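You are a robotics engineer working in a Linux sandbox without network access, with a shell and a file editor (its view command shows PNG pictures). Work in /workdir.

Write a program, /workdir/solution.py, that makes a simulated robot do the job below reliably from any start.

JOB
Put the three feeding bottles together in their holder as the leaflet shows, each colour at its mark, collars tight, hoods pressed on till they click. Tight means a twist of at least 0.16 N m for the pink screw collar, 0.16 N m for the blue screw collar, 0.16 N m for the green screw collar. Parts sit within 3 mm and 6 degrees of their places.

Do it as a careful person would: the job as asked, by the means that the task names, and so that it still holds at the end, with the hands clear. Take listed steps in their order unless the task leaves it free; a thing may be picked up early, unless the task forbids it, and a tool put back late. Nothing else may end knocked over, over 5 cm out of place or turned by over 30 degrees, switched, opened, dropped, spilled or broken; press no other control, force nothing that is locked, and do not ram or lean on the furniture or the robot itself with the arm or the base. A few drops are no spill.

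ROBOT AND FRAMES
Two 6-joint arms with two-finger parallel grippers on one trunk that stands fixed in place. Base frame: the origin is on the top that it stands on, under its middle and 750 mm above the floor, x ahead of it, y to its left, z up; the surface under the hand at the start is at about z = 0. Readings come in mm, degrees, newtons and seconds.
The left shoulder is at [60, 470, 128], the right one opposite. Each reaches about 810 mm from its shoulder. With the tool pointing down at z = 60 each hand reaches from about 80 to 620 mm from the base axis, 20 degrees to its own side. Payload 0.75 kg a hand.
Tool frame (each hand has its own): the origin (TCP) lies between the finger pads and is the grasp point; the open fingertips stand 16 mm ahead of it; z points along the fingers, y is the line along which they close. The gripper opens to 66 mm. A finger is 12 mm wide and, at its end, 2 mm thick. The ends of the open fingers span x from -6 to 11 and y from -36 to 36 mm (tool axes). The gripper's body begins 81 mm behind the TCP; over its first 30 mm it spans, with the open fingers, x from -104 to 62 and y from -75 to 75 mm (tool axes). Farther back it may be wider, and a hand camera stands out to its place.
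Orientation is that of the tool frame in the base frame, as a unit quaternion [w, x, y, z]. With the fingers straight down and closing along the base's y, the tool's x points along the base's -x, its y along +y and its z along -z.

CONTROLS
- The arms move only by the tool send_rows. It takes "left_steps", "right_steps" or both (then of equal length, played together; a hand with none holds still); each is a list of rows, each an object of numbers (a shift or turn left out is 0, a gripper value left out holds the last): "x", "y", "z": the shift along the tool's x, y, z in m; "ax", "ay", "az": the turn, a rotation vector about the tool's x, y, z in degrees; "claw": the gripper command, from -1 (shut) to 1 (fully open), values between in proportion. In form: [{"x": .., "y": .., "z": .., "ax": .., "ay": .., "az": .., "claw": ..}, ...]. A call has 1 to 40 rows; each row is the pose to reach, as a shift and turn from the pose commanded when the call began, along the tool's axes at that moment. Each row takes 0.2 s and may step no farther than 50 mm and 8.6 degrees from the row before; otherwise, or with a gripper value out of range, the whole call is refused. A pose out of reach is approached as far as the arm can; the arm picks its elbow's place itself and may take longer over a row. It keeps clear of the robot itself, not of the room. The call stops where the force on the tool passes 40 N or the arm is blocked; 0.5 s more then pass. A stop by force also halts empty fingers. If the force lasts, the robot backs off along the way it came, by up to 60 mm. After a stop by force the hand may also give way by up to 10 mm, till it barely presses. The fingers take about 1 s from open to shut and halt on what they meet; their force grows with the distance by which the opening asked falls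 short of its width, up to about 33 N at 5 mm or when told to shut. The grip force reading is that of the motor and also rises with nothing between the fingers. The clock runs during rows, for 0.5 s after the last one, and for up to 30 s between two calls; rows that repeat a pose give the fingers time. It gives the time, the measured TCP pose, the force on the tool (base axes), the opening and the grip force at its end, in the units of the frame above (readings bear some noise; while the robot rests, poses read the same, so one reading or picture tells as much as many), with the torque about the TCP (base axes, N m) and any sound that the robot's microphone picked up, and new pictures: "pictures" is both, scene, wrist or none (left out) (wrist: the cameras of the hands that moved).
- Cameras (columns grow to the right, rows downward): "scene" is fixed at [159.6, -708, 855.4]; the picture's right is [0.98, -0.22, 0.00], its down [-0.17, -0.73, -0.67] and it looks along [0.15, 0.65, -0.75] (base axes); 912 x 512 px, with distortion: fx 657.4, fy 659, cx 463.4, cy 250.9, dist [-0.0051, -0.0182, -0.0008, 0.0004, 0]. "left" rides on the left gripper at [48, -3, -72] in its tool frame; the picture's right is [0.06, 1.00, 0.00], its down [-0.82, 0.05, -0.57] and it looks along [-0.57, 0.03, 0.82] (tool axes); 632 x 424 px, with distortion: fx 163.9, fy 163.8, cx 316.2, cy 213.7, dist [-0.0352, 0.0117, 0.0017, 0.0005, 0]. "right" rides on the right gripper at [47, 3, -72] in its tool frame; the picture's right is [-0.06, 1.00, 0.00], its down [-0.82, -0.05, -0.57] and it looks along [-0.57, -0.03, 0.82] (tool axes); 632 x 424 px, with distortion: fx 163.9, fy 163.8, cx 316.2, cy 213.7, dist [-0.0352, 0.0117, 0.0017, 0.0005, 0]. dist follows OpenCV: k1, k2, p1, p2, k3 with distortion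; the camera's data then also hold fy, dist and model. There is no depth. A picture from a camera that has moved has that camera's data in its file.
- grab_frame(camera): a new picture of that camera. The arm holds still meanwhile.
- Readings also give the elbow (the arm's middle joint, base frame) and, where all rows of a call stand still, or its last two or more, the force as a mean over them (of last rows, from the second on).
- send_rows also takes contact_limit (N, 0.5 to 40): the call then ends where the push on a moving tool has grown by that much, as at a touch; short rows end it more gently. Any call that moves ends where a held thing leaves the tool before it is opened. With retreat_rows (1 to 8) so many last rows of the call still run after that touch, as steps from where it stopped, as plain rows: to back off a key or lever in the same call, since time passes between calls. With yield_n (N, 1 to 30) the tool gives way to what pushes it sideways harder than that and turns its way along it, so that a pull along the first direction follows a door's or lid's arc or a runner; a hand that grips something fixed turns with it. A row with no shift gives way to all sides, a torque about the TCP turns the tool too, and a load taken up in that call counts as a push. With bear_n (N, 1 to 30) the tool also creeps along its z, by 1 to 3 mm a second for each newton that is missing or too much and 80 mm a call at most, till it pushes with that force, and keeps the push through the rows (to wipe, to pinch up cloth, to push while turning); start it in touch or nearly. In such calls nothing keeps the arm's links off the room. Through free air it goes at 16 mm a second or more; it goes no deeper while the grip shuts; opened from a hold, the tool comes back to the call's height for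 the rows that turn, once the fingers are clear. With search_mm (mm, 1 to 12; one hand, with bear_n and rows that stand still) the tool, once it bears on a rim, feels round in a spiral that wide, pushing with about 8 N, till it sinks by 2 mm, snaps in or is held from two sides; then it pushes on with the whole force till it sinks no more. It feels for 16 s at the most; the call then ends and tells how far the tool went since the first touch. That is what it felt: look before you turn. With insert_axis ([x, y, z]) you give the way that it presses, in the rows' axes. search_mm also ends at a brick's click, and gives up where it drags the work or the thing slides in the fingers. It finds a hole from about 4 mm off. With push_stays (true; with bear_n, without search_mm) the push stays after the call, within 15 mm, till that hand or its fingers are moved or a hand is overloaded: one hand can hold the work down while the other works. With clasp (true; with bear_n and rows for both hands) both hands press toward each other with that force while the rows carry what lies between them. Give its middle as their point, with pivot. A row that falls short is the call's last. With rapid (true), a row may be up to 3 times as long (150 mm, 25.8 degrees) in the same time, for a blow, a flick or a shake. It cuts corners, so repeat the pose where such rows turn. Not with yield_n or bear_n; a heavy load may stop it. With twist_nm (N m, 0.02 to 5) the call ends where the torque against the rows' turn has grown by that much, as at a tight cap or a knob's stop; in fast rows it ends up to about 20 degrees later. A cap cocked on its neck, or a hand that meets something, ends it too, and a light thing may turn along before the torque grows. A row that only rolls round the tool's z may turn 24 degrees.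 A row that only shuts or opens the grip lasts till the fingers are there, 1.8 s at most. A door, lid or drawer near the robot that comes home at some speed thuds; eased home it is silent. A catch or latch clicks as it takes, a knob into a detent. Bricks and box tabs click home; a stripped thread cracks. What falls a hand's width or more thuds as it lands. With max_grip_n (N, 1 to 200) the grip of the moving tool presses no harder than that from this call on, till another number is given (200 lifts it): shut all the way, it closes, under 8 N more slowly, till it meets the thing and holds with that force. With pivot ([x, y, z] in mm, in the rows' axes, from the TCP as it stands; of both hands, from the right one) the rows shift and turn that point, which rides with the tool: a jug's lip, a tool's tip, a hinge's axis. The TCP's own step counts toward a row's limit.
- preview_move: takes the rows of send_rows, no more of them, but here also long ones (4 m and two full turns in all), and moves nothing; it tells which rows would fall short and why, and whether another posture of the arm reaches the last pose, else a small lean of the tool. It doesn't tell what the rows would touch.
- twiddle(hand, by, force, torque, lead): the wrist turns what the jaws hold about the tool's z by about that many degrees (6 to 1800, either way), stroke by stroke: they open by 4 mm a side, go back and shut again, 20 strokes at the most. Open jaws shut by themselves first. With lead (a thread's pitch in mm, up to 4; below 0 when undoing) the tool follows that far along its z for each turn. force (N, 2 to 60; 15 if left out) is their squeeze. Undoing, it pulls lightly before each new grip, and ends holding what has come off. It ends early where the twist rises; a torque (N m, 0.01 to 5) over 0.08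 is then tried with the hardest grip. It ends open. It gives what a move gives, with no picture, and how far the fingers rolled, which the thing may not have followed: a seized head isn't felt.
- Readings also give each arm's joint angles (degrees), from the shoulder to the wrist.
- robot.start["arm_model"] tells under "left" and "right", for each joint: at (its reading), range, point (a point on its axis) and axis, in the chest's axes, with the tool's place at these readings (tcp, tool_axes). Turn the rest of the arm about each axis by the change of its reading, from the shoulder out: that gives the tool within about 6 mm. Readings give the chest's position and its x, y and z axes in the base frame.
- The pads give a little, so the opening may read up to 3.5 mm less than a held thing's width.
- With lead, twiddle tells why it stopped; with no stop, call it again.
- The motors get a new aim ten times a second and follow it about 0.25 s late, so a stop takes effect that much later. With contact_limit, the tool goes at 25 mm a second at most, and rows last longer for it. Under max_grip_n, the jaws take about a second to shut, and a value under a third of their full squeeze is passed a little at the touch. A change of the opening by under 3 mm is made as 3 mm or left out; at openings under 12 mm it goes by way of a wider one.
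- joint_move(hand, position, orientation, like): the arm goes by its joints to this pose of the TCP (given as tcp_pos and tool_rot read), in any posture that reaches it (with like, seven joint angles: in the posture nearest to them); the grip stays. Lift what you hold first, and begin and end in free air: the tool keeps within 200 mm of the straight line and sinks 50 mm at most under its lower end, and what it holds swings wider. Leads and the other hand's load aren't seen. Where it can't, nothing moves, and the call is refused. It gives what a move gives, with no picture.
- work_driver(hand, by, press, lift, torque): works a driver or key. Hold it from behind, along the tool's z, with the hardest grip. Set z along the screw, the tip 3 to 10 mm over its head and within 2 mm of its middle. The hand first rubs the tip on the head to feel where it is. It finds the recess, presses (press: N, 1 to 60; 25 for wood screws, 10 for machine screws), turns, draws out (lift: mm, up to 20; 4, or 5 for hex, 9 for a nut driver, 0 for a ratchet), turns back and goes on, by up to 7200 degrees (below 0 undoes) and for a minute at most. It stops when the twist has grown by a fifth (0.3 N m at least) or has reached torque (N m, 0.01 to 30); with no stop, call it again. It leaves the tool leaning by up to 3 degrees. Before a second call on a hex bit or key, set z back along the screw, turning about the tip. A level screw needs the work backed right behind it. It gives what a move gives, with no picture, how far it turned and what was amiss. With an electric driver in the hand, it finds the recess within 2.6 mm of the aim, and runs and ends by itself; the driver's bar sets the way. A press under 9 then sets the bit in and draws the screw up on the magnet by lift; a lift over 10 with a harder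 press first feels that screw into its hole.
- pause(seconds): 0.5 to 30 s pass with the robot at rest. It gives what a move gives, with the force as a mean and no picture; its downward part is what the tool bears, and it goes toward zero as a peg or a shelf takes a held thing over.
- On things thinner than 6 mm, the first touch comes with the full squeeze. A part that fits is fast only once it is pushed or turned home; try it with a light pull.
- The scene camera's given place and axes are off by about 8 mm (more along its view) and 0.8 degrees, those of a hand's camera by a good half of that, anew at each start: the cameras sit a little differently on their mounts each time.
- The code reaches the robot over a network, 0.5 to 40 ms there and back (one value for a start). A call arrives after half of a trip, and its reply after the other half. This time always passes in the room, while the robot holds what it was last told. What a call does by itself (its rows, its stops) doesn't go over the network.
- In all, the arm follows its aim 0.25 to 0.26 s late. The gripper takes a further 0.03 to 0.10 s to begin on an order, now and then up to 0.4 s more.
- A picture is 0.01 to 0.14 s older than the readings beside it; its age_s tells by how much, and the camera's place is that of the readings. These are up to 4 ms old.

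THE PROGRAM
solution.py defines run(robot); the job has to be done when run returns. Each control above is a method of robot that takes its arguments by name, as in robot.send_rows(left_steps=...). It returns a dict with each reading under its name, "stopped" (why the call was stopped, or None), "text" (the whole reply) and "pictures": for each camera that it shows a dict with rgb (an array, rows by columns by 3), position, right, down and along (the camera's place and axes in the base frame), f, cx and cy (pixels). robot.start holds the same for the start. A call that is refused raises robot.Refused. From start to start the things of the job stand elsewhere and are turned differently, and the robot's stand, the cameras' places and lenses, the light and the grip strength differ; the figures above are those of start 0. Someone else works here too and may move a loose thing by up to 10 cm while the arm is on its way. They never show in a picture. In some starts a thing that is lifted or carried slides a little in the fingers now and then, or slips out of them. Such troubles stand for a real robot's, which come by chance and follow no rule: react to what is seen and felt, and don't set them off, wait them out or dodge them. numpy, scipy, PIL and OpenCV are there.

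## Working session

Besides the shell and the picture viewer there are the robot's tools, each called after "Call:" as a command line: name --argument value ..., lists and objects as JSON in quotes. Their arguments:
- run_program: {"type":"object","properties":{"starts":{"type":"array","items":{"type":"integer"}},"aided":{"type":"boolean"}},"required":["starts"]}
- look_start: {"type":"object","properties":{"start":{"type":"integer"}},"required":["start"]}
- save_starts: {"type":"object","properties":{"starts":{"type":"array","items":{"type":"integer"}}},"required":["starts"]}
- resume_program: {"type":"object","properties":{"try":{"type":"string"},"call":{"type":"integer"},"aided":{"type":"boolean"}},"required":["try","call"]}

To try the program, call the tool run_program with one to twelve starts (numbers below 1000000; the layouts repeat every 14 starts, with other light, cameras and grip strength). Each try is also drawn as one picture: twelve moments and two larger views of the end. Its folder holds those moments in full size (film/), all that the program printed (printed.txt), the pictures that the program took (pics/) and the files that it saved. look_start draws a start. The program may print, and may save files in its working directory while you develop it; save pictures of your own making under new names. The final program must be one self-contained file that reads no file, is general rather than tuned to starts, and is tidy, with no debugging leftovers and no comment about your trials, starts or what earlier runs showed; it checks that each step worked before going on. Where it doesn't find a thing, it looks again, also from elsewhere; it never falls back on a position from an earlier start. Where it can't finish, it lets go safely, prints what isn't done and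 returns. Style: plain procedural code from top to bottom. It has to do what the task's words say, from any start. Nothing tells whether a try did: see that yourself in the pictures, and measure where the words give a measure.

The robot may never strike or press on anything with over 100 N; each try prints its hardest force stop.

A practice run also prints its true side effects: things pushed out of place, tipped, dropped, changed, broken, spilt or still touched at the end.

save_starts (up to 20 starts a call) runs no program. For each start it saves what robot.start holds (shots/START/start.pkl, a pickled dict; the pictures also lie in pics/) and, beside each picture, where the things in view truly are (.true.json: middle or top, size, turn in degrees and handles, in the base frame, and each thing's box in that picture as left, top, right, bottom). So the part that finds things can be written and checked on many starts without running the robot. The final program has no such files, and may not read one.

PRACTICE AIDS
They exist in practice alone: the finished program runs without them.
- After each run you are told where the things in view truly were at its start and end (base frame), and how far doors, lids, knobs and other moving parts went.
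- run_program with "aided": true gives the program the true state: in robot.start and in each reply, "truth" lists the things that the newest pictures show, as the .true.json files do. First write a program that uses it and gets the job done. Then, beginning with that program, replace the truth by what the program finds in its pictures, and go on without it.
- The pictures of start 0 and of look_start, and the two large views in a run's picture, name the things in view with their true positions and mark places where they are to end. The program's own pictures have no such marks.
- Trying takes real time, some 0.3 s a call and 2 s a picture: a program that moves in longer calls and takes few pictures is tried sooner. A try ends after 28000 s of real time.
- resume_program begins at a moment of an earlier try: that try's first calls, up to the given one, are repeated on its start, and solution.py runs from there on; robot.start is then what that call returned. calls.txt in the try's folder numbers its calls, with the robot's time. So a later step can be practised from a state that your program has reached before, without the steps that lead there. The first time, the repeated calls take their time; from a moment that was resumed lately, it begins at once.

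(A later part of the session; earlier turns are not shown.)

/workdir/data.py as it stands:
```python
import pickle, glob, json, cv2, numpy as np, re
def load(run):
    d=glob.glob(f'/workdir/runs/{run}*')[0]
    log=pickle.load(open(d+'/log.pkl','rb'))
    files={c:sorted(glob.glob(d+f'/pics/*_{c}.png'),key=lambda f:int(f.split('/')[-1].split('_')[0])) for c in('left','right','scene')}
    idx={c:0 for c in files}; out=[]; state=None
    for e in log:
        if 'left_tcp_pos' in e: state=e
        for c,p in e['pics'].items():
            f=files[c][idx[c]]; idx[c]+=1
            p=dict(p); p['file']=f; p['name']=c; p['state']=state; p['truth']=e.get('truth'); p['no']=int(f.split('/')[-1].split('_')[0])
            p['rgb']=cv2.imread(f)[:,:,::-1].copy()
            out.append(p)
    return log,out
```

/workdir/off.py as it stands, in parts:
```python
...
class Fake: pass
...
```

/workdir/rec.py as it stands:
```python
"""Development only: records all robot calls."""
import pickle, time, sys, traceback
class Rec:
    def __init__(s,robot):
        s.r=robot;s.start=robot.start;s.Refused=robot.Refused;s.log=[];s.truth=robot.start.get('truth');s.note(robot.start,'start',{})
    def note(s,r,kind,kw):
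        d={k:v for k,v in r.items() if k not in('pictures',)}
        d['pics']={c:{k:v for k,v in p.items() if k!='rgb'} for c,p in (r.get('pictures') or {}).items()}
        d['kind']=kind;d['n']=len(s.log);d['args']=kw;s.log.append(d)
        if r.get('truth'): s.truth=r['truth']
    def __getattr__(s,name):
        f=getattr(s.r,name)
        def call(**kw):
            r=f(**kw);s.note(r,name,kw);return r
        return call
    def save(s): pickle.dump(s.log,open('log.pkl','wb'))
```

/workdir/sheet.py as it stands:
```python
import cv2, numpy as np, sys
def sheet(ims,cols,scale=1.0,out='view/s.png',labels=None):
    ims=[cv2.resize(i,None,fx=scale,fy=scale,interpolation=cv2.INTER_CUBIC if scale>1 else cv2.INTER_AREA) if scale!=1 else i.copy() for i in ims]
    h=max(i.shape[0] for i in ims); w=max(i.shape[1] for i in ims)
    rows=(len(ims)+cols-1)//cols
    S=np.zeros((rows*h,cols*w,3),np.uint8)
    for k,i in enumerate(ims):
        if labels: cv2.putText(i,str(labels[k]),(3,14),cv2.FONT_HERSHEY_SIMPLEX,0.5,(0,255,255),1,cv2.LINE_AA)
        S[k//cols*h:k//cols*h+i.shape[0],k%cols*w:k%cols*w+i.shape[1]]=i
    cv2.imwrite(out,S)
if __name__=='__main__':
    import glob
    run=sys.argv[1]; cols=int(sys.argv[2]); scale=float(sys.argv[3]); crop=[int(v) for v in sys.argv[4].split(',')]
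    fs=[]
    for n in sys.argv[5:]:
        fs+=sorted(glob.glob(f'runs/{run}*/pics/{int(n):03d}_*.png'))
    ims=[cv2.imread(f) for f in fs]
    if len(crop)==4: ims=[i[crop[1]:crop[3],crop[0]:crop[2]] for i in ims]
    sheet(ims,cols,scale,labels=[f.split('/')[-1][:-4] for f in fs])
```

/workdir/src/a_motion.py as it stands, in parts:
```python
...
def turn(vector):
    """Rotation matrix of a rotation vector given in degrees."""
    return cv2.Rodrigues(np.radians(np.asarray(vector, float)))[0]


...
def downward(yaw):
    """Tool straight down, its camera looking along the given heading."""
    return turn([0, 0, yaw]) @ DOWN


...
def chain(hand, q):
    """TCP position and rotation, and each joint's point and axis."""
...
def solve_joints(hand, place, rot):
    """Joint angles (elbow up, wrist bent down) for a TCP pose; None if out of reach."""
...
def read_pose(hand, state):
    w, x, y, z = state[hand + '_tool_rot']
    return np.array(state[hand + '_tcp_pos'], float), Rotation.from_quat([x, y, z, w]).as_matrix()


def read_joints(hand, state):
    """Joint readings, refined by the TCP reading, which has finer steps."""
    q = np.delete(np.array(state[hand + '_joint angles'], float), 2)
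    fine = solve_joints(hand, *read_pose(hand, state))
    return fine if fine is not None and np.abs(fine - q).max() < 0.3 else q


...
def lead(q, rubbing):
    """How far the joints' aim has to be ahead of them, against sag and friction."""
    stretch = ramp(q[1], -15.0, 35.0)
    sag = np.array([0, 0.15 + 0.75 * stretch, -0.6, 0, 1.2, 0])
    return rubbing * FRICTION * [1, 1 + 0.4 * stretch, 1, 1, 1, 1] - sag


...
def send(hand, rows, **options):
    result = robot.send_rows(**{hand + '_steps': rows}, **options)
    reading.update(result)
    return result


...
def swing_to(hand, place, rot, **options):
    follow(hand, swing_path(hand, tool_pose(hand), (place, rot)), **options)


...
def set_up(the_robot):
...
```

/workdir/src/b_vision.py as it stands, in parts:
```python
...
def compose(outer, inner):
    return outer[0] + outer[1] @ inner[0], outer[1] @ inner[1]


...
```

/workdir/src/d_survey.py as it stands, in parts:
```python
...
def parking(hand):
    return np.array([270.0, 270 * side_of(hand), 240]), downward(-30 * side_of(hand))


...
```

```bash
cd /workdir; head -90 runs/013_start6/trace.txt; echo; grep -n "TROUBLE" -B12 runs/013_start4/trace.txt | head -40
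```

```text
[39 78s]    found green hood [401.3 -50.1  29. ] t1.0 s0.86/1.00 0.90 TRUE [398, -53, 29] t0 y-98
[39 78s]    found pink hood [ 392.3 -124.4   28.8] t0.1 s0.85/1.00 0.89 TRUE [388, -128, 29] t0 y-98
[39 78s]    found blue hood [ 382.9 -198.6   29. ] t1.5 s0.88/1.00 0.89 TRUE [378, -202, 29] t0 y-98
[39 78s]    found blue bottle [369.4 371.5  64.1] t0.3 s0.80/1.00 0.87 TRUE [370, 370, 64] t0 y-90
[39 78s]    found tube [212.4 443.7  46.1] t0.4 s0.79/1.00 0.83 TRUE [213, 444, 45] t0 y-15
[39 78s]    found pink collar [ 294.3 -187.6   21.9] t1.1 s0.79/1.00 0.81 TRUE [289, -190, 21] t0 y-98
[39 78s]    found green collar [ 303.5 -113.7   21.7] t0.8 s0.81/1.00 0.81 TRUE [299, -116, 21] t0 y-98
[39 78s]    found tube [277.8 459.2  45.8] t0.8 s0.76/1.00 0.80 TRUE [279, 459, 45] t0 y-75
[39 78s]    found teat [ 193.4 -160.9   27.3] t1.0 s0.79/1.00 0.80 TRUE [188, -162, 28] t0 y-109
[39 78s]    found teat [ 221.5 -103.4   26.8] t0.4 s0.83/1.00 0.79 TRUE [217, -105, 28] t0 y-98
[39 78s]    found blue collar [312.8 -39.4  21.5] t1.0 s0.79/1.00 0.77 TRUE [309, -41, 21] t0 y-98
[39 78s]    found pink bottle [369.  446.3  62.5] t0.3 s0.71/1.00 0.77 TRUE [370, 445, 64] t0 y-90
[39 78s]    found green bottle [369.7 535.5  64.7] t0.4 s0.70/1.00 0.76 TRUE [372, 535, 64] t0 y128
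[39 78s]    found tube [179.7 537.9  38.7] t0.4 s0.80/1.00 0.75 TRUE [181, 539, 37] t0 y-58
[39 78s]    found teat [246.  -12.2  27.9] t0.4 s0.73/1.00 0.74 TRUE [242, -13, 28] t0 y48
[39 78s] left [-1.  -0.1  0.2  1.9 -0.1 -0.8] [-4.9  1.5  3.   0.1  0.4 -0. ]
[39 78s] right [-0.5  0.  -0.2  1.8 -1.   0.2] [-3.8  0.7 -3.3 -0.4  0.   0. ]
[39 78s] TAKE left blue bottle [369.6 371.4  64. ] t0.2 s0.81/1.00 a0 h0.3 tries2 TRUE [370, 370, 64] t0 y-90
[42 114s]    look [ 0.8 -0.9  0.3  0.  -0.1 -0. ] blue bottle [370.4 370.5  64.3] t0.2 s0.83/1.00
[45 118s]    ease 1 True [-1.8  0.6  2.1] [1.3, -0.7, 3.0] 
[49 122s]    settle 4 [ 0.2 -0.3  0.5] [0.  0.  0.2]
[50 123s]    ease 1 True [0.2 0.6 3.2] [1.1, 0.0, 3.0] 
[52 125s]    grip 38.7 18.6
[54 126s]    held [ 0.3 -0.5 -2.7  0.7  0.5  0. ] s0.83/0.83
[54 126s] SET blue
[58 132s]    held [ 0.2 -0.3 -0.1  0.2  0.2 -0. ] s0.77/0.83
[58 132s]    holder [-0.4 -0.4  0.1 -0.  -0.   0.1] s0.89/0.62
[61 135s]    ease 1 True [-0.1  0.3  0.8] [-0.2, 0.3, 2.9] 
[62 136s]    ease 1 True [-0.2 -0.4  2.7] [-0.4, 1.5, 8.8] 
[67 147s]    seated blue bottle 2 [ 0.3 -0.2  2.   0.1  0.6  0. ] s0.83/0.75 TRUE [274, 166, 67] t0 y-165
[67 147s] TAKE left pink bottle [369.3 446.2  62.3] t0.3 s0.80/1.00 a0 h0.3 tries2 TRUE [370, 445, 64] t0 y-90
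[69 150s]    look [-0.1  0.   1.9  0.1  0.1 -0. ] pink bottle [369.2 446.2  64.2] t0.4 s0.79/1.00
[72 153s]    ease 1 True [-1.8 -1.2  1.2] [1.2, 0.2, 1.6] 
[76 157s]    settle 4 [-1.4  0.7  1.2] [ 0.1  0.5 -0. ]
[77 158s]    ease 1 True [2.3 0.6 1.8] [1.1, -0.3, 2.4] 
[79 160s]    grip 38.1 18.5
[81 162s]    held [-0.9  0.  -2.3  0.1 -0.3  0. ] s0.84/0.84
[81 162s] SET pink
[85 166s]    held [ 0.5 -0.  -0.1 -0.2  0.3 -0. ] s0.75/0.84
[85 166s]    holder [ 0.8  0.7  0.   0.   0.  -0.1] s0.88/0.40
[87 168s]    ease 1 True [-0.5 -1.1  0.6] [-0.4, -0.2, 2.0] 
[90 170s]    settle 3 [-0.   0.3  0.3] [ 0.2  0.3 -0. ]
[91 172s]    ease 1 True [0.2 0.6 3.1] [0.2, -1.1, 7.2] 
[96 182s]    seated pink bottle 2 [ 0.4 -1.   1.6 -0.6  0.1  0. ] s0.84/0.75 TRUE [276, 249, 67] t0 y-129
[96 182s] TAKE left green bottle [369.8 535.4  64.7] t0.4 s0.79/1.00 a0 h0.2 tries2 TRUE [372, 535, 64] t0 y128
[98 188s]    look [ 1.  -0.  -0.   0.2  0.2 -0. ] green bottle [370.9 535.3  64.6] t0.3 s0.84/1.00
[101 192s]    ease 1 True [-1.8 -0.7  1.6] [0.1, -0.5, 2.4] 
[103 193s]    ease 1 True [-0.  -0.3 -0.1] [0.9, -0.4, 2.6] 
[104 195s]    grip 38.7 16.3
[106 197s]    held [ 0.2 -0.2 -2.3  0.2  0.6  0. ] s0.80/0.82
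[106 197s] SET green
[110 202s]    held [ 0.2 -0.4 -0.1  0.5  0.2 -0. ] s0.72/0.83
[110 202s]    holder [-0.8 -0.7  0.  -0.   0.   0.1] s0.88/0.37
[113 206s]    ease 1 True [-1.   1.7  5.3] [1.0, -0.6, 1.3] 
[116 208s]    settle 3 [-0.4  0.2 -0.3] [ 0.1  0.1 -0.1]
[117 209s]    ease 1 True [ 0.2 -1.8  3.5] [-0.6, 0.9, 7.0] 
[122 215s]    seated green bottle 2 [ 2.  -0.7  1.1 -0.8 -0.7  0. ] s0.80/0.76 TRUE [274, 84, 67] t0 y69
[122 215s] TAKE left tube [277.9 459.1  45.8] t0.8 s0.76/1.00 a0 h0.4 tries2 TRUE [279, 459, 45] t0 y-75
[125 222s]    look [ 0.7 -0.7 -0.9  0.1 -0.7 -0. ] tube [278.6 458.4  44.8] t0.1 s0.82/1.00
[127 225s]    ease 1 True [-0.7 -0.8  0.5] [0.4, -0.2, 3.1] 
[130 228s]    ease 1 True [-0.5  0.9  1. ] [0.8, 1.0, 2.6] 
[132 230s]    grip 14.7 13.5
[134 232s]    held [ 0.6  0.3 -0.9 -0.4  1.2  0. ] s0.87/0.65
[134 232s] SET pink
[137 235s]    held [-0.   0.1 -0.5 -0.1 -0.6  0. ] s0.86/0.62
[137 235s]    holder [ 0.8  0.2  0.   0.  -0.   0.1] s0.84/0.32
[137 235s]    seated pink bottle 1 [ 1.  -0.1  0.1  0.2 -0.   0. ] s0.79/0.91 
[140 240s]    ease 1 True [-1.3  2.2  3.6] [-0.3, 0.0, 1.1] 
[143 242s]    ease 1 True [ 0.5 -0.7  2.4] [0.2, -1.1, 2.8] 
[148 253s]    seated tube 2 [1.3 0.2 1.9 0.8 0.7 0. ] s0.79/1.00 TRUE [276, 248, 100] t0 y-118
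[148 253s] TAKE left tube [212.5 443.6  46. ] t0.4 s0.79/1.00 a0 h0.4 tries2 TRUE [213, 444, 45] t0 y-15
[151 258s]    look [ 0.8  0.5 -1.1 -0.3 -0.   0. ] tube [213.2 444.1  44.9] t0.1 s0.78/1.00
[154 262s]    ease 1 True [0.9 0.8 0.4] [0.6, 0.6, 2.0] 
[157 264s]    settle 3 [-0.2 -0.4  0.9] [-0.2 -0.2  0. ]
[158 266s]    ease 1 True [ 1.  -0.8  1.5] [0.7, -0.2, 3.0] 
[160 268s]    grip 14.7 13.3
[162 269s]    held [-0.3  0.1 -1.   0.  -0.2  0. ] s0.85/0.62
[162 269s] SET blue
[166 273s]    held [ 0.2 -0.2 -0.6  0.1  0.1  0. ] s0.88/0.62
[166 273s]    holder [-0.1 -0.   0.   0.   0.  -0. ] s0.86/0.57
[166 273s]    seated blue bottle 1 [ 0.2 -0.5  0.4  0.   0.2  0. ] s0.84/1.00 
[169 278s]    ease 1 True [-2.3  0.5  5.5] [0.2, -0.1, 2.1] 
[173 281s]    settle 4 [ 0.8 -1.1 -1.9] [-0.  -0.3  0.5]
[174 282s]    ease 1 True [-1.  -0.   2.1] [2.6, -3.1, 7.7] 
[179 289s]    seated tube 2 [-1.2 -0.6  2.7 -0.3 -0.   0. ] s0.83/1.00 TRUE [273, 166, 100] t0 y-44
[179 289s] TAKE left tube [179.9 537.9  38.7] t0.4 s0.80/1.00 a12 h0.8 tries2 TRUE [181, 539, 37] t0 y-58
[182 296s]    look [ 0.8  0.4 -1.6 -0.3  0.   0. ] tube [180.7 538.3  37.1] t0.2 s0.70/1.00
[184 299s]    ease 1 True [-0.9 -0.2  0.4] [0.9, -0.4, 3.4] 
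[187 302s]    ease 1 True [ 1.  -0.3  0.8] [0.8, -0.6, 2.3] 
[188 304s]    grip 14.7 13.8

58-[121 216s]    look [-0.4  0.4 -0.9 -0.1 -0.1  0. ] tube [195.2 537.7  44.6] t0.2 s0.76/1.00
59-[123 219s]    ease 1 True [-0.4 -0.3 -0.3] [0.9, -0.7, 2.1] 
60-[124 220s]    ease 1 True [-0.4 -0.6 -0.3] [0.4, 0.4, 2.4] 
61-[125 221s]    grip 14.6 12.9
62-[127 223s]    held [-1.9  0.3  0.3 -0.   0.4  0. ] s0.78/0.63
63-[127 223s] SET pink
64-[130 229s]    held [ 0.1  0.  -0.2 -0.4 -0.1  0. ] s0.86/0.63
65-[130 229s]    holder [0.7 0.2 0.  0.  0.  0.2] s0.86/0.34
66-[130 229s]    seated pink bottle 1 [ 0.9 -0.   0.4 -0.1  0.1  0. ] s0.77/1.00 
67-[133 234s]    ease 1 True [0.6 1.7 2.7] [0.7, -0.6, 3.7] 
68-[137 237s]    settle 4 [ 0.1 -0.6 -0.3] [ 0.1 -0.1 -0.2]
69-[138 238s]    ease 1 True [ 0.5 -0.2  2.5] [0.2, -1.1, 3.4] 
70:[141 241s] TROUBLE the left hand cannot reach [225. 253.  47.]
71-[144 244s] SEARCH [('tube', None)] [280.   0.   0.]
72:[239 478s] TROUBLE tube not to be found
73-[241 480s] SEARCH [('tube', None)] [280.   0.   0.]
74:[336 715s] TROUBLE tube not to be found
75-[338 717s] SEARCH [('tube', None)] [280.   0.   0.]
76:[433 952s] TROUBLE tube not to be found
77-[435 954s] SEARCH [('tube', None)] [280.   0.   0.]
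78:[529 1185s] TROUBLE tube not to be found
79-[531 1187s] SEARCH [('tube', None)] [280.   0.   0.]
80:[626 1422s] TROUBLE tube not to be found
81-[628 1424s] SEARCH [('tube', None)] [280.   0.   0.]
82:[723 1660s] TROUBLE tube not to be found
83-[725 1662s] SEARCH [('tube', None)] [280.   0.   0.]
84:[820 1898s] TROUBLE tube not to be found
85-[822 1900s] SEARCH [('tube', None)] [280.   0.   0.]
86:[917 2135s] TROUBLE tube not to be found
87-[919 2138s] SEARCH [('tube', None)] [280.   0.   0.]
88:[1014 2373s] TROUBLE tube not to be found
89-[1016 2375s] SEARCH [('tube', None)] [280.   0.   0.]
90:[1111 2612s] TROUBLE tube not to be found
91-[1113 2614s] SEARCH [('tube', None)] [280.   0.   0.]
92:[1208 2849s] TROUBLE tube not to be found
```

```bash
cd /workdir; sed -n '45,190p' runs/013_start3/trace.txt | cut -c1-170
```

```text
[96 182s]    settle 3 [ 0.5  0.3 -1.1] [ 0.1 -0.  -0.3]
[97 184s]    ease 1 True [-1.3 -1.8  3.2] [1.7, 0.5, 1.6] 
[101 188s]    settle 4 [ 0.7 -0.2  0.5] [ 0.2 -0.2  0.1]
[102 189s]    ease 1 True [-1.2 -0.3  1.4] [0.0, 0.4, 2.4] 
[105 192s]    grip 39.2 18.5
[107 193s]    held [ 0.3  0.3 -3.6 -0.3  0.   0. ] s0.75/0.84
[107 193s] SET green
[111 198s]    held [ 0.4 -0.  -0.1  0.2  0.3 -0. ] s0.71/0.84
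[111 198s]    holder [-0.2  0.   0.  -0.  -0.  -0.1] s0.89/0.39
[113 201s]    ease 1 True [-0.4  1.   4. ] [0.0, 0.7, 1.6] 
[116 204s]    ease 1 True [ 0.2 -1.2  2.9] [-0.3, 1.4, 4.3] 
[121 210s]    seated green bottle 2 [ 0.4 -0.6  0.7 -0.1 -0.2  0. ] s0.83/0.74 TRUE [262, 106, 67] t0 y-121
[121 210s] TAKE left tube [311.2 489.7  46.5] t0.6 s0.73/1.00 a0 h0.3 tries2 TRUE [307, 494, 45] t0 y106
[124 216s]    look [-0.4 -1.  -1.7 -0.1  0.7 -0. ] tube [310.8 488.7  44.8] t0.1 s0.77/1.00
[126 219s]    ease 1 True [ 0.4 -1.1  0.2] [0.0, 1.0, 2.1] 
[130 222s]    settle 4 [1.3 0.5 1. ] [ 0.1 -0.1 -0. ]
[131 223s]    ease 1 True [-1.   0.1  1. ] [0.6, 0.9, 2.1] 
[132 225s]    grip 14.8 13.9
[134 226s]    held [-0.3  0.5 -0.5 -0.2  0.7  0. ] s0.77/0.63
[134 226s] SET pink
[137 230s]    held [ 0.4  0.5 -1.3 -1.5 -0.3  0. ] s0.85/0.65
[137 230s]    holder [ 0.3  0.2  0.  -0.  -0.   0.1] s0.86/0.32
[137 230s]    seated pink bottle 1 [ 0.3 -0.2  0.4  0.2 -0.2  0. ] s0.77/1.00 
[140 235s]    ease 1 True [-1.4  2.1 -1. ] [1.5, -1.2, 2.7] 
[143 238s]    ease 1 True [ 1.2 -1.   2.4] [-0.8, -0.3, 1.2] STOP
[148 244s]    seated tube 2 [ 0.5 -0.3  1.5 -0.4  0.6  0. ] s0.82/1.00 TRUE [236, 268, 100] t0 y87
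[148 244s] TAKE left tube [312.9 425.1  46.2] t0.7 s0.73/1.00 a0 h0.3 tries2 TRUE [309, 429, 45] t0 y81
[151 251s]    look [-0.3 -0.9 -1.5 -0.1  0.8  0. ] tube [312.6 424.2  44.7] t0.1 s0.83/1.00
[153 254s]    ease 1 True [-1.8 -0.5 -0.5] [0.3, 0.8, 2.9] 
[156 256s]    ease 1 True [1.9 0.3 4.1] [0.1, -0.5, 2.3] 
[158 259s]    grip 14.8 14.9
[160 260s]    held [-1.1  0.4 -1.6 -0.3 -0.   0. ] s0.86/0.64
[160 260s] SET blue
[164 264s]    held [ 1.2  0.  -1.2 -0.2  0.7 -0. ] s0.88/0.64
[164 264s]    holder [-0.4  0.5  0.   0.   0.   0.1] s0.88/0.50
[164 264s]    seated blue bottle 1 [ 0.2  0.1  0.2  0.1 -0.2  0. ] s0.77/1.00 
[166 268s]    ease 1 True [-0.8  0.5  1.5] [0.0, -1.4, 2.8] 
[170 271s]    settle 4 [ 0.3 -0.3  0.3] [ 0.1 -0.  -0.3]
[171 272s]    ease 1 True [ 0.5 -0.8  2.8] [-0.2, -1.7, 9.0] 
[176 282s]    seated tube 2 [ 1.   0.   1.8 -0.7  0.1  0. ] s0.81/1.00 TRUE [249, 188, 100] t0 y31
[176 282s] TAKE left tube [215.2 489.2  20.4] t74.6 s0.72/1.00 a75 h0.6 tries0 TRUE [211, 493, 20] t73 y89
[179 289s]    look [-0.3 -0.4 -0.7  0.1 -1.8 -0.1] tube [214.9 488.8  19.7] t72.8 s0.83/0.70
[181 292s]    ease 1 True [-0.4  1.1  0.3] [0.6, 0.4, 3.5] 
[184 294s]    settle 3 [ 0.7 -0.3  0.4] [-0.1 -0.3 -0.1]
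[185 296s]    ease 1 True [ 0.9 -0.4  1.1] [0.6, 0.6, 2.1] 
[186 297s]    grip 8.7 18.0
[188 298s]    held [-1.1  0.3 -0.6  0.   0.2 -0.1] s0.83/0.34
[188 298s] ASIDE left
[192 309s]    held [-0.4 -0.2  0.3 -0.1 -0.8  0.2] s0.80/0.36
[194 312s]    ease 1 True [-0.1 -0.4  0.3] [1.9, -0.4, 3.1] 
[195 313s]    ease 1 True [-0.5 -0.5  1.3] [-0.3, -0.5, 6.4] 
[198 315s]    look [ 0.4  1.5 -0.6 -3.6 -0.1 -0.3] tube [355.9 425.4  21.6] t71.3 s0.79/0.71
[198 315s] TAKE left tube [355.9 425.4  21.6] t71.3 s0.79/0.71 a36 h0.3 tries2 TRUE [352, 430, 21] t76 y-2
[202 319s]    look [ 0.1  0.6 -0.8  5.6 -0.1 -0.2] tube [356.  426.   20.8] t76.9 s0.82/1.00
[205 322s]    ease 1 True [ 0.4 -2.   3.3] [1.0, -0.9, 1.8] 
[207 324s]    ease 1 True [-0.2 -0.3 -1.1] [0.4, -1.4, 2.2] 
[208 325s]    grip 14.7 14.3
[210 327s]    held [ 1.2  0.2 -1.2  0.2 -0.1 -0.1] s0.67/0.81
[210 327s] SET green
[214 333s]    held [ 0.4  0.  -0.9 -0.1 -0.9  0.1] s0.82/0.81
[214 333s]    holder [-0.5 -1.4  0.   0.   0.  -0.2] s0.89/0.20
[214 333s]    seated green bottle 1 [ 0.2 -0.1  0.2 -0.1  0.3  0. ] s0.76/0.62 
[217 338s]    ease 1 True [-0.3  0.3  2.6] [0.6, -1.3, 2.9] 
[219 340s]    ease 1 True [ 1.1 -1.2  1.7] [0.2, -0.1, 4.8] 
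[224 348s]    seated tube 2 [ 1.4  0.4  0.6 -0.2 -1.   0. ] s0.82/1.00 TRUE [262, 106, 100] t0 y-5
[224 348s] TAKE left teat [234.  -22.   27.4] t0.2 s0.77/1.00 a0 h0.5 tries2 TRUE [232, -20, 28] t0 y-90
[227 352s]    look [-0.9 -1.2  0.4  0.1  0.3 -0. ] teat [233.1 -23.2  27.8] t0.2 s0.88/1.00
[229 355s]    ease 1 True [-0.9 -1.2  1.2] [1.3, -1.5, 1.7] 
[233 358s]    settle 4 [ 1.2 -1.2  0.7] [-0.5 -0.3  0.1]
[234 360s]    ease 1 True [0.4 1.2 5.7] [1.4, -3.1, 2.2] 
[237 363s]    grip 24.4 0.3
[239 365s]    held [-3.5  0.2  3.2 -0.3  2.5  0. ] s0.64/0.69
[239 365s] SET pink
[242 369s]    held [ 1.3 -0.3 -2.   1.1 -0.9 -0. ] s0.70/0.69
[242 369s]    holder [ 0.2  1.4  0.  -0.  -0.   0.2] s0.87/0.31
[242 369s]    seated tube 1 [ 0.8 -0.5  0.   0.1  0.1  0. ] s0.72/1.00 
[245 372s]    ease 1 True [0.3 0.3 0.9] [0.8, -0.1, 2.4] 
[246 374s]    ease 1 True [ 0.5 -0.5  0.9] [0.0, 0.2, 4.6] 
[249 376s] TROUBLE the left hand cannot reach [237. 266.  59.]
[252 379s] SEARCH [('teat', None)] [280.   0.   0.]
[310 535s]    found teat [521.1 359.6   9.9] t83.1 s0.55/0.79 0.64 TRUE [236, 268, 145] t0 y-75
[310 535s] TAKE left teat [227.8 -79.5  25.4] t0.1 s0.79/1.00 a12 h0.7 tries2 TRUE [226, -78, 28] t0 y-79
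[313 542s]    look [-1.  -1.4  2.3 -0.2 -0.3  0. ] teat [226.7 -80.8  27.7] t0.4 s0.88/1.00
[317 546s]    settle 4 [-1.3  0.7 -1.8] [0.4 0.2 0.2]
[318 548s]    ease 1 True [-0.2  0.1  5.7] [0.1, -0.5, 2.0] 
[320 550s]    ease 1 True [ 0.3 -0.5 -2.1] [-2.1, 6.2, 1.1] 
[323 553s]    grip 33.0 8.4
[324 554s] TROUBLE the fingers have missed the teat
[327 557s] TAKE left teat [226.7 -80.8  27.7] t0.4 s0.88/1.00 a12 h0.5 tries2 TRUE [227, -78, 28] t0 y-79
[330 559s]    look [0.6 0.2 0.  0.1 0.  0. ] teat [227.3 -80.6  27.7] t0.3 s0.86/1.00
[333 561s]    settle 3 [ 0.1 -0.1 -0.2] [0.2 0.  0.2]
[334 564s]    ease 1 True [ 0.1  1.2 -1.2] [-2.0, 4.2, 0.7] 
[338 566s]    settle 4 [ 1.1  0.4 -0.4] [ 0.2 -0.3  0.1]
[339 568s]    ease 1 True [-0.1 -1.9  7.6] [0.7, 0.6, 1.5] 
[342 572s]    grip 25.2 3.2
[344 574s]    held [-4.6  0.1  2.3 -0.4  2.9  0.1] s0.66/0.67
[344 574s] SET pink
[347 578s]    held [ 0.2  0.1 -0.2 -0.3  0.5  0.1] s0.71/0.67
[347 578s]    holder [ 0.2 -0.5  0.   0.   0.  -0. ] s0.86/0.41
[347 578s]    seated tube 1 [ 1.6 -1.4  0.1  0.   0.1  0. ] s0.19/1.00 
[351 583s]    ease 2 False [ 2.  -1.1 12.7] [-1.8, 1.3, 1.9] STOP
[352 584s] TROUBLE the teat does not go onto its place
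[355 587s] SET pink
[357 588s]    held [-0.8  0.  -0.3  1.   7.5 -0.4] s0.77/0.73
[357 588s]    holder [ 0.1 -0.6  0.  -0.  -0.   0. ] s0.81/0.40
[357 588s]    seated tube 1 [ 1.2 -0.1 -0.  -0.   0.1  0. ] s0.02/1.00 
[360 591s]    ease 1 True [-0.3 -0.3  1.5] [0.7, -2.3, 5.7] 
[364 594s]    settle 4 [-0.4 -0.5  0. ] [ 0.   0.2 -0.3]
[366 596s]    ease 2 False [ 0.6 -2.3  7.1] [-0.3, -1.3, -1.7] STOP
[371 604s]    seated teat 2 [ 4.3 -1.   3.6  2.  -2.5  0. ] s0.05/1.00 TRUE [240, 300, 146] t14 y-79
[371 604s]    seated teat 2 [-4.6 -2.   6.5 -4.5 -3.8  0. ] s0.06/1.00 TRUE [240, 300, 146] t14 y-79
[371 604s] TROUBLE the teat does not sit in its place
[373 606s] SEARCH [('teat', None)] [233.8 260.9 131.6]
[380 624s]    found teat [291.3 292.2  13.8] t114.6 s0.69/1.00 0.70 TRUE [288, 295, 11] t113 y154
[380 624s] TAKE right teat [ 215.2 -203.6   27.5] t0.8 s0.79/1.00 a0 h0.4 tries0 TRUE [214, -203, 28] t0 y161
[383 629s]    look [-2.8  1.4 -0.2  0.9 -0.3  0. ] teat [ 212.4 -202.1   27.3] t0.4 s0.76/1.00
[386 632s]    settle 3 [-0.7  0.2 -2.1] [-0.2 -0.1  0.1]
[387 634s]    ease 1 True [-0.5  0.5  3. ] [0.4, 0.0, 2.3] 
[391 637s]    settle 4 [1.5 1.3 0.9] [ 0.3 -0.3  0.1]
[392 638s]    ease 1 True [-0.7  0.5  1.9] [0.3, 0.4, 2.4] 
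[395 642s]    grip 26.0 2.6
[397 644s]    held [-5.5 -0.   5.2 -0.1  2.5  0. ] s0.68/0.68
[397 644s] ASIDE right
[401 648s]    held [ 0.  -0.  -0.1 -0.3 -0.4  0. ] s0.77/0.68
[404 650s]    settle 3 [-1.3 -0.1 -0.1] [-0.1 -0.1 -0.1]
[405 653s]    ease 1 True [0.9 3.4 7.4] [0.3, 0.2, 2.1] 
[409 656s]    settle 4 [-0.4  1.5 -0.4] [0.4 0.3 0.3]
[410 657s]    ease 1 True [-0.3  0.6  1.9] [0.2, 1.7, 2.4] 
[413 659s]    look [ 0.1 -3.3 -1.2  0.  -0.5 -0. ] teat [219.8 -34.2  27.3] t0.4 s0.83/1.00
[413 659s] TAKE left teat [219.8 -34.2  27.3] t0.4 s0.83/1.00 a0 h0.5 tries2 TRUE [217, -36, 28] t0 y172
[418 666s]    look [-1.9 -4.7  0.4 -0.2  0.4  0. ] teat [217.9 -38.8  27.7] t0.0 s0.88/1.00
[421 670s]    ease 1 True [-0.4 -2.8  2.6] [0.1, -0.9, 2.1] 
[425 673s]    settle 4 [-0.  -0.7  1. ] [ 0.1 -0.2 -0.1]
[426 674s]    ease 1 True [-0.4 -1.   2.8] [1.2, -3.4, 2.4] 
[429 678s]    grip 25.1 0.5
[431 680s]    held [-2.5  0.2  3.4  0.3 -4.6  0. ] s0.69/0.72
[431 680s] SET pink
[434 686s]    held [-1.1  0.1 -1.6 -0.9  5.8 -0. ] s0.81/0.68
[434 686s]    holder [ 0.5  0.6  0.  -0.   0.   0. ] s0.73/0.37
[434 686s]    seated tube 1 [ 0.2  1.1  0.  -0.1  0.   0. ] s0.00/1.00 
[438 690s]    ease 2 False [-0.2  0.4  8.6] [-0.1, -0.2, -0.1] STOP
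[439 691s] TROUBLE the teat does not go onto its place
[442 694s] SET pink
[444 696s]    held [-1.  -0.2 -0.4  1.3  9.6 -0.1] s0.74/0.70
[444 696s]    holder [-0.3 -0.2  0.  -0.  -0.  -0. ] s0.73/0.38
[444 696s]    seated tube 1 [-0.1 -0.2 -0.   0.  -0.   0. ] s0.01/1.00 
```

```bash
cd /workdir; cat > lag.py <<'E'
exec(open('/workdir/off.py').read())
def track(run,hand,upto=10**9):
    log=pickle.load(open(glob.glob('runs/%s*'%run)[0]+'/log.pkl','rb'))
    r=Fake();r.start=dict(log[0]);r.start['pictures']=log[0]['pics'];set_up(r)
    p,R=read_pose(hand,log[0]);q=read_joints(hand,log[0]);cmd=chain(hand,q+lead(q,np.zeros(6)))[:2];cmd=(cmd[0],DOWN)
    out=[];qprev=q;qc_prev=solve_joints(hand,*cmd);seg=0
    for e in log[1:upto]:
        rows=e['args'].get(hand+'_steps')
        if not rows: continue
        qs=[qc_prev]
        for row in rows:
            c=compose(cmd,(np.array([row.get(k,0) for k in 'xyz'])*1000,turn([row.get(k,0) for k in('ax','ay','az')])));qs.append(solve_joints(hand,*c))
        cmd=c;q=read_joints(hand,e)
        if e['stopped'] or any(x is None for x in qs): break
        out.append(dict(n=e['n'],q=q,qc=qs[-1],dq=q-qprev,dc=qs[-1]-qc_prev,last=qs[-1]-qs[-2],qs=np.array(qs),slow='contact_limit' in e['args'],rows=len(rows),F=e[hand+'_force'],t=e['time']))
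        qprev=q;qc_prev=qs[-1]
    return out
if __name__=='__main__':
    np.set_printoptions(precision=2,suppress=True,linewidth=200,formatter={'float':lambda x:'%6.2f'%x})
    for o in track(sys.argv[1],sys.argv[2])[int(sys.argv[3]):int(sys.argv[4])]:
        print('%3d %2d%s'%(o['n'],o['rows'],'s' if o['slow'] else ' '),'q',o['q'][1:3].round(),'dc',o['dc'][:5],'dq',o['dq'][:5],'lag',(o['qc']-o['q'])[:5])
E
python3 lag.py 013_start6 left 14 75
```

```text
 41  9  q [ -5.00 106.00] dc [-25.81   7.49   3.86  -0.18 -11.22] dq [-25.39   7.76   3.74  -0.22 -11.05] lag [ -0.08   0.16  -0.27   0.06  -0.97]
 43  1  q [ -5.00 106.00] dc [  0.03   0.66   1.44   0.26  -2.08] dq [ -0.10   0.68   0.45   0.13  -2.05] lag [  0.05   0.14   0.73   0.20  -0.99]
 44  1  q [ -4.00 107.00] dc [  0.19   0.00   0.39   0.10  -0.03] dq [  0.03   0.32   0.24   0.24  -0.14] lag [  0.20  -0.18   0.88   0.06  -0.89]
 45  7s q [ -3.00 112.00] dc [  0.14   1.44   5.26  -0.28  -6.79] dq [ -0.05   1.04   5.34   0.10  -6.46] lag [  0.39   0.23   0.80  -0.32  -1.22]
 46  1  q [ -3.00 112.00] dc [  0.14   0.47  -0.44  -0.34  -0.33] dq [  0.10   0.57   0.04  -0.57  -0.40] lag [  0.43   0.13   0.32  -0.08  -1.15]
 47  1  q [ -3.00 112.00] dc [  0.03  -0.38  -0.46   0.57   0.15] dq [  0.16  -0.02   0.04   0.18  -0.20] lag [  0.30  -0.24  -0.18   0.30  -0.80]
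 48  1  q [ -3.00 112.00] dc [ -0.20  -0.31  -0.21   0.15   0.48] dq [  0.04   0.02  -0.19   0.32   0.36] lag [  0.06  -0.56  -0.20   0.14  -0.68]
 49  1  q [ -3.00 112.00] dc [ -0.23  -0.29  -0.02  -0.34  -0.21] dq [ -0.11  -0.05  -0.18  -0.20   0.07] lag [ -0.05  -0.81  -0.03  -0.00  -0.95]
 50  2s q [ -3.00 113.00] dc [ -0.05   1.24   1.92   0.07  -2.07] dq [ -0.20   0.07   1.22   0.12  -1.73] lag [  0.10   0.37   0.67  -0.05  -1.29]
 51  1  q [ -2.00 113.00] dc [  0.24   0.47   0.09  -0.16  -0.16] dq [  0.00   0.52   0.06   0.01  -0.23] lag [  0.34   0.31   0.70  -0.22  -1.22]
 52  1  q [ -2.00 113.00] dc [  0.00   0.00   0.00   0.00   0.00] dq [  0.03  -0.02   0.25  -0.09  -0.37] lag [  0.31   0.33   0.45  -0.13  -0.85]
 53  5  q [ -4.00 105.00] dc [  0.18  -3.39  -8.66  -0.03  11.26] dq [  0.20  -2.03  -8.07  -0.01  10.92] lag [  0.29  -1.03  -0.14  -0.15  -0.51]
 55  3  q [ -5.00  91.00] dc [  0.01  -0.28 -14.39  -0.00  15.12] dq [  0.01  -0.73 -14.50   0.05  15.11] lag [  0.29  -0.58  -0.03  -0.20  -0.50]
 56 14  q [  2.00  82.00] dc [ 39.29   8.10  -9.08   0.53   0.02] dq [ 39.62   6.99  -8.50   0.25   0.12] lag [ -0.04   0.53  -0.61   0.07  -0.60]
 57  3  q [  3.00  97.00] dc [ -0.50   0.97  16.07   0.15 -16.58] dq [ -0.38   0.87  15.00   0.02 -16.00] lag [ -0.16   0.63   0.46   0.21  -1.18]
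 59  1  q [  3.00 100.00] dc [ -2.77   0.50   2.60   0.31  -3.01] dq [ -3.03   0.62   2.40   0.27  -2.68] lag [  0.09   0.50   0.66   0.24  -1.50]
 60  1  q [  3.00 100.00] dc [  0.36  -0.45   0.19   0.05  -0.33] dq [  0.28  -0.00   0.50   0.06  -0.71] lag [  0.17   0.06   0.35   0.23  -1.12]
 61  5s q [  4.00 103.00] dc [ -0.08   1.41   2.97   0.01  -4.09] dq [  0.04   0.85   3.13  -0.19  -4.26] lag [  0.05   0.62   0.20   0.43  -0.96]
 62  2s q [  5.00 104.00] dc [ -0.14   0.77   0.97   0.20  -1.49] dq [ -0.10   0.57   0.70   0.34  -1.17] lag [  0.01   0.81   0.47   0.30  -1.28]
 63  1  q [  5.00 104.00] dc [  0.00   0.00   0.00   0.00   0.00] dq [ -0.05   0.01  -0.01   0.12   0.04] lag [  0.06   0.80   0.48   0.18  -1.32]
 64  4  q [  3.00  97.00] dc [ -0.11  -3.36  -8.06  -0.32  10.37] dq [ -0.07  -1.71  -7.15  -0.12   9.77] lag [  0.01  -0.84  -0.43  -0.02  -0.72]
 66 34  q [  3.00  96.00] dc [  0.20   0.64  -0.20  -0.89   0.17] dq [  0.05  -0.09  -0.43  -0.88   0.27] lag [  0.16  -0.11  -0.20  -0.04  -0.82]
 68 10  q [ -9.00 110.00] dc [-50.60 -11.25  13.23   0.13  -0.84] dq [-50.72 -11.71  13.55   0.32  -1.10] lag [  0.28   0.35  -0.52  -0.22  -0.56]
 70  1  q [ -8.00 110.00] dc [  0.20   0.70   1.03  -0.30  -1.80] dq [ -0.02   0.76  -0.02  -0.14  -1.63] lag [  0.50   0.30   0.53  -0.38  -0.73]
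 71  1  q [ -8.00 110.00] dc [  0.21  -0.14   0.44  -0.10   0.26] dq [  0.35   0.01   0.35  -0.40  -0.08] lag [  0.36   0.15   0.62  -0.07  -0.39]
 72  8s q [ -6.00 115.00] dc [ -0.30   1.82   5.31   0.53  -6.96] dq [  0.10   1.56   5.28   0.21  -6.45] lag [ -0.04   0.41   0.65   0.25  -0.90]
 73  1  q [ -6.00 116.00] dc [ -0.32   0.28  -0.24   0.08  -0.37] dq [ -0.34   0.47   0.12   0.28  -0.22] lag [ -0.02   0.22   0.29   0.05  -1.05]
 74  1  q [ -6.00 115.00] dc [  0.07  -0.75  -0.62  -0.39  -0.15] dq [ -0.04   0.08  -0.07  -0.03  -0.50] lag [  0.09  -0.60  -0.27  -0.31  -0.70]
 75  1  q [ -6.00 115.00] dc [  0.13  -0.40  -0.13  -0.21   0.65] dq [ -0.08  -0.18  -0.23  -0.09   0.33] lag [  0.30  -0.83  -0.17  -0.43  -0.37]
 76  1  q [ -6.00 115.00] dc [  0.22  -0.09   0.36  -0.07   0.03] dq [  0.09  -0.15  -0.08  -0.14   0.72] lag [  0.44  -0.77   0.27  -0.36  -1.07]
 77  3s q [ -6.00 116.00] dc [  0.06   1.36   1.68   0.13  -2.76] dq [  0.03   0.51   1.15  -0.09  -2.79] lag [  0.46   0.08   0.80  -0.14  -1.04]
 78  1  q [ -6.00 117.00] dc [  0.04   0.15   0.20   0.33   0.62] dq [  0.06   0.03   0.39   0.19  -0.10] lag [  0.44   0.19   0.62   0.00  -0.32]
 79  1  q [ -5.00 117.00] dc [  0.00   0.00   0.00   0.00   0.00] dq [  0.06   0.12   0.01   0.10   0.11] lag [  0.38   0.07   0.61  -0.10  -0.44]
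 80  5  q [ -8.00 109.00] dc [ -0.09  -3.41  -8.75  -0.27  11.01] dq [  0.01  -2.21  -8.14  -0.10  11.25] lag [  0.28  -1.13   0.00  -0.26  -0.67]
 82  3  q [ -8.00  94.00] dc [  0.05  -0.28 -14.70   0.00  15.48] dq [ -0.02  -0.73 -14.44  -0.15  15.01] lag [  0.36  -0.68  -0.26  -0.11  -0.21]
 83  5  q [-10.00  94.00] dc [ 37.56  -0.23   0.27   0.42  -0.54] dq [ 37.48  -1.38   0.35   0.29   0.25] lag [  0.43   0.47  -0.33   0.02  -1.00]
 84  4  q [ -9.00 111.00] dc [ -0.26   1.12  16.87   0.18 -17.15] dq [ -0.04   0.76  16.34   0.08 -17.07] lag [  0.21   0.82   0.20   0.13  -1.09]
 86  1  q [ -8.00 113.00] dc [  3.72   1.29   1.61  -0.41  -2.94] dq [  3.56   1.34   1.78  -0.32  -3.24] lag [  0.37   0.77   0.03   0.03  -0.79]
 87  5s q [ -6.00 116.00] dc [  0.13   1.26   3.28   0.22  -4.46] dq [  0.42   1.31   3.15  -0.05  -4.44] lag [  0.07   0.73   0.16   0.30  -0.81]
 88  1  q [ -6.00 116.00] dc [ -0.43   0.01   0.11   0.26  -0.04] dq [ -0.29   0.34  -0.08   0.37   0.10] lag [ -0.07   0.39   0.34   0.18  -0.94]
 89  1  q [ -6.00 116.00] dc [ -0.00  -1.02   0.18  -0.45  -0.13] dq [ -0.03  -0.20   0.42  -0.19  -0.41] lag [ -0.04  -0.43   0.10  -0.07  -0.66]
 90  1  q [ -6.00 116.00] dc [  0.03  -0.12  -0.85  -0.05   0.58] dq [ -0.06   0.03  -0.48   0.04   0.70] lag [  0.05  -0.58  -0.27  -0.16  -0.79]
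 91  2s q [ -6.00 117.00] dc [  0.12   1.14   2.01  -0.06  -2.49] dq [  0.10  -0.03   1.30  -0.27  -1.96] lag [  0.07   0.58   0.43   0.05  -1.31]
 92  1  q [ -6.00 117.00] dc [  0.00   0.00   0.00   0.00   0.00] dq [  0.10  -0.07   0.07  -0.08  -0.15] lag [ -0.03   0.65   0.36   0.13  -1.16]
 93  4  q [ -8.00 109.00] dc [ -0.15  -3.44  -8.52   0.15  11.15] dq [ -0.24  -2.15  -7.74   0.35  10.57] lag [  0.06  -0.64  -0.42  -0.07  -0.59]
 95 34  q [ -9.00 109.00] dc [  0.62  -0.02   0.07  -0.19  -0.12] dq [  0.47  -0.27  -0.33  -0.27   0.25] lag [  0.22  -0.38  -0.02   0.00  -0.96]
 97 24  q [ -7.00 107.00] dc [-57.53   2.12  -1.44   0.76   0.54] dq [-57.14   1.93  -1.55   0.84   0.34] lag [ -0.18  -0.20   0.09  -0.08  -0.76]
 99  1  q [ -6.00 108.00] dc [  0.24   0.35   1.81  -0.91  -2.30] dq [ -0.06   0.22   1.06  -0.57  -2.38] lag [  0.12  -0.06   0.84  -0.42  -0.68]
100  1  q [ -6.00 108.00] dc [  0.26   0.15   0.15  -0.08   0.67] dq [ -0.01   0.38  -0.02  -0.11   0.46] lag [  0.39  -0.29   1.01  -0.38  -0.47]
101  8s q [ -5.00 114.00] dc [  0.20   1.56   5.33   0.02  -7.35] dq [  0.36   1.45   5.15  -0.13  -6.33] lag [  0.23  -0.18   1.19  -0.23  -1.49]
102  1  q [ -5.00 114.00] dc [ -0.22   0.19   0.11   0.29  -0.72] dq [  0.00   0.07   0.16   0.04  -0.81] lag [  0.01  -0.06   1.14   0.01  -1.40]
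103  2s q [ -4.00 115.00] dc [ -0.20   0.71   1.11   0.18  -1.66] dq [ -0.26   0.63   1.23   0.42  -1.81] lag [  0.07   0.01   1.03  -0.22  -1.25]
104  1  q [ -4.00 115.00] dc [  0.00   0.00   0.00   0.00   0.00] dq [ -0.08   0.05   0.09  -0.09  -0.21] lag [  0.15  -0.04   0.93  -0.12  -1.04]
105  5  q [ -6.00 107.00] dc [  0.37  -3.40  -8.68  -0.42  11.30] dq [  0.28  -2.27  -7.77  -0.36  10.88] lag [  0.25  -1.17   0.03  -0.19  -0.62]
107  3  q [ -7.00  92.00] dc [  0.02  -0.12 -15.32   0.01  16.06] dq [ -0.01  -0.73 -15.73  -0.07  16.22] lag [  0.28  -0.55   0.43  -0.11  -0.77]
108 12  q [ 20.00  56.00] dc [ 73.96  28.15 -36.77   0.72   7.59] dq [ 74.37  27.32 -35.55   0.50   6.96] lag [ -0.13   0.28  -0.79   0.10  -0.14]
109  3  q [ 19.00  75.00] dc [ -0.45  -2.41  20.97   0.15 -18.21] dq [ -0.51  -1.13  18.96   0.22 -16.82] lag [ -0.06  -1.00   1.22   0.03  -1.53]
111  1  q [ 17.00  82.00] dc [ -1.51  -3.24   6.74  -0.33  -5.12] dq [ -1.52  -2.51   6.87  -0.39  -5.18] lag [ -0.06  -1.74   1.08   0.09  -1.46]
112  1  q [ 16.00  82.00] dc [ -0.01  -0.28  -0.48   0.39   0.13] dq [ -0.04  -0.72   0.46   0.10  -0.56] lag [ -0.03  -1.29   0.14   0.39  -0.78]
113  5s q [ 16.00  86.00] dc [  0.07   2.06   3.26   0.15  -3.78] dq [  0.06   0.33   3.26   0.08  -3.70] lag [ -0.02   0.45   0.14   0.46  -0.86]
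114  1  q [ 17.00  85.00] dc [ -0.05   0.96  -1.02   0.06   0.02] dq [ -0.03   0.89  -0.10   0.15   0.01] lag [ -0.04   0.52  -0.78   0.37  -0.85]
```

```bash
cd /workdir; cat > solution.py <<'E'
exec(open('/workdir/dev.py').read())
def run(r):
    set_up(Rec(r));h='left'
    def Q(): return read_joints(h,reading)
    def hold(n,tag):
        q0=Q();out=[]
        for k in range(n):
            send(h,[{}]);out.append(Q()-q0)
        print(tag,' '.join(str(np.round(o[:5]*100).astype(int)) for o in out))
    swing_to('right',*parking('right'))
    for place in ([260,250,160.],[260,60,160.],[230,-20,110.]):
        swing_to(h,np.array(place)+[0,0,40],downward(-60));hold(3,'swing')
        for rep in range(2):
            send(h,[{'z':.01*(i+1)} for i in range(4)]);hold(3,'down')
            send(h,[{'z':-.01*(i+1)} for i in range(4)]);hold(3,'up')
        send(h,[{'z':.005*(i+1)} for i in range(4)],contact_limit=9);hold(3,'slow')
        for d in (1,)*8+(-1,)*16+(1,)*14:
            send(h,[{'z':.001*d}]*2)
        for d in (1,)*6+(-1,)*8+(1,)*6:
            send(h,[{'y':.0007*d}]*2)
    robot.save()
E
```

```text
(no output)
```

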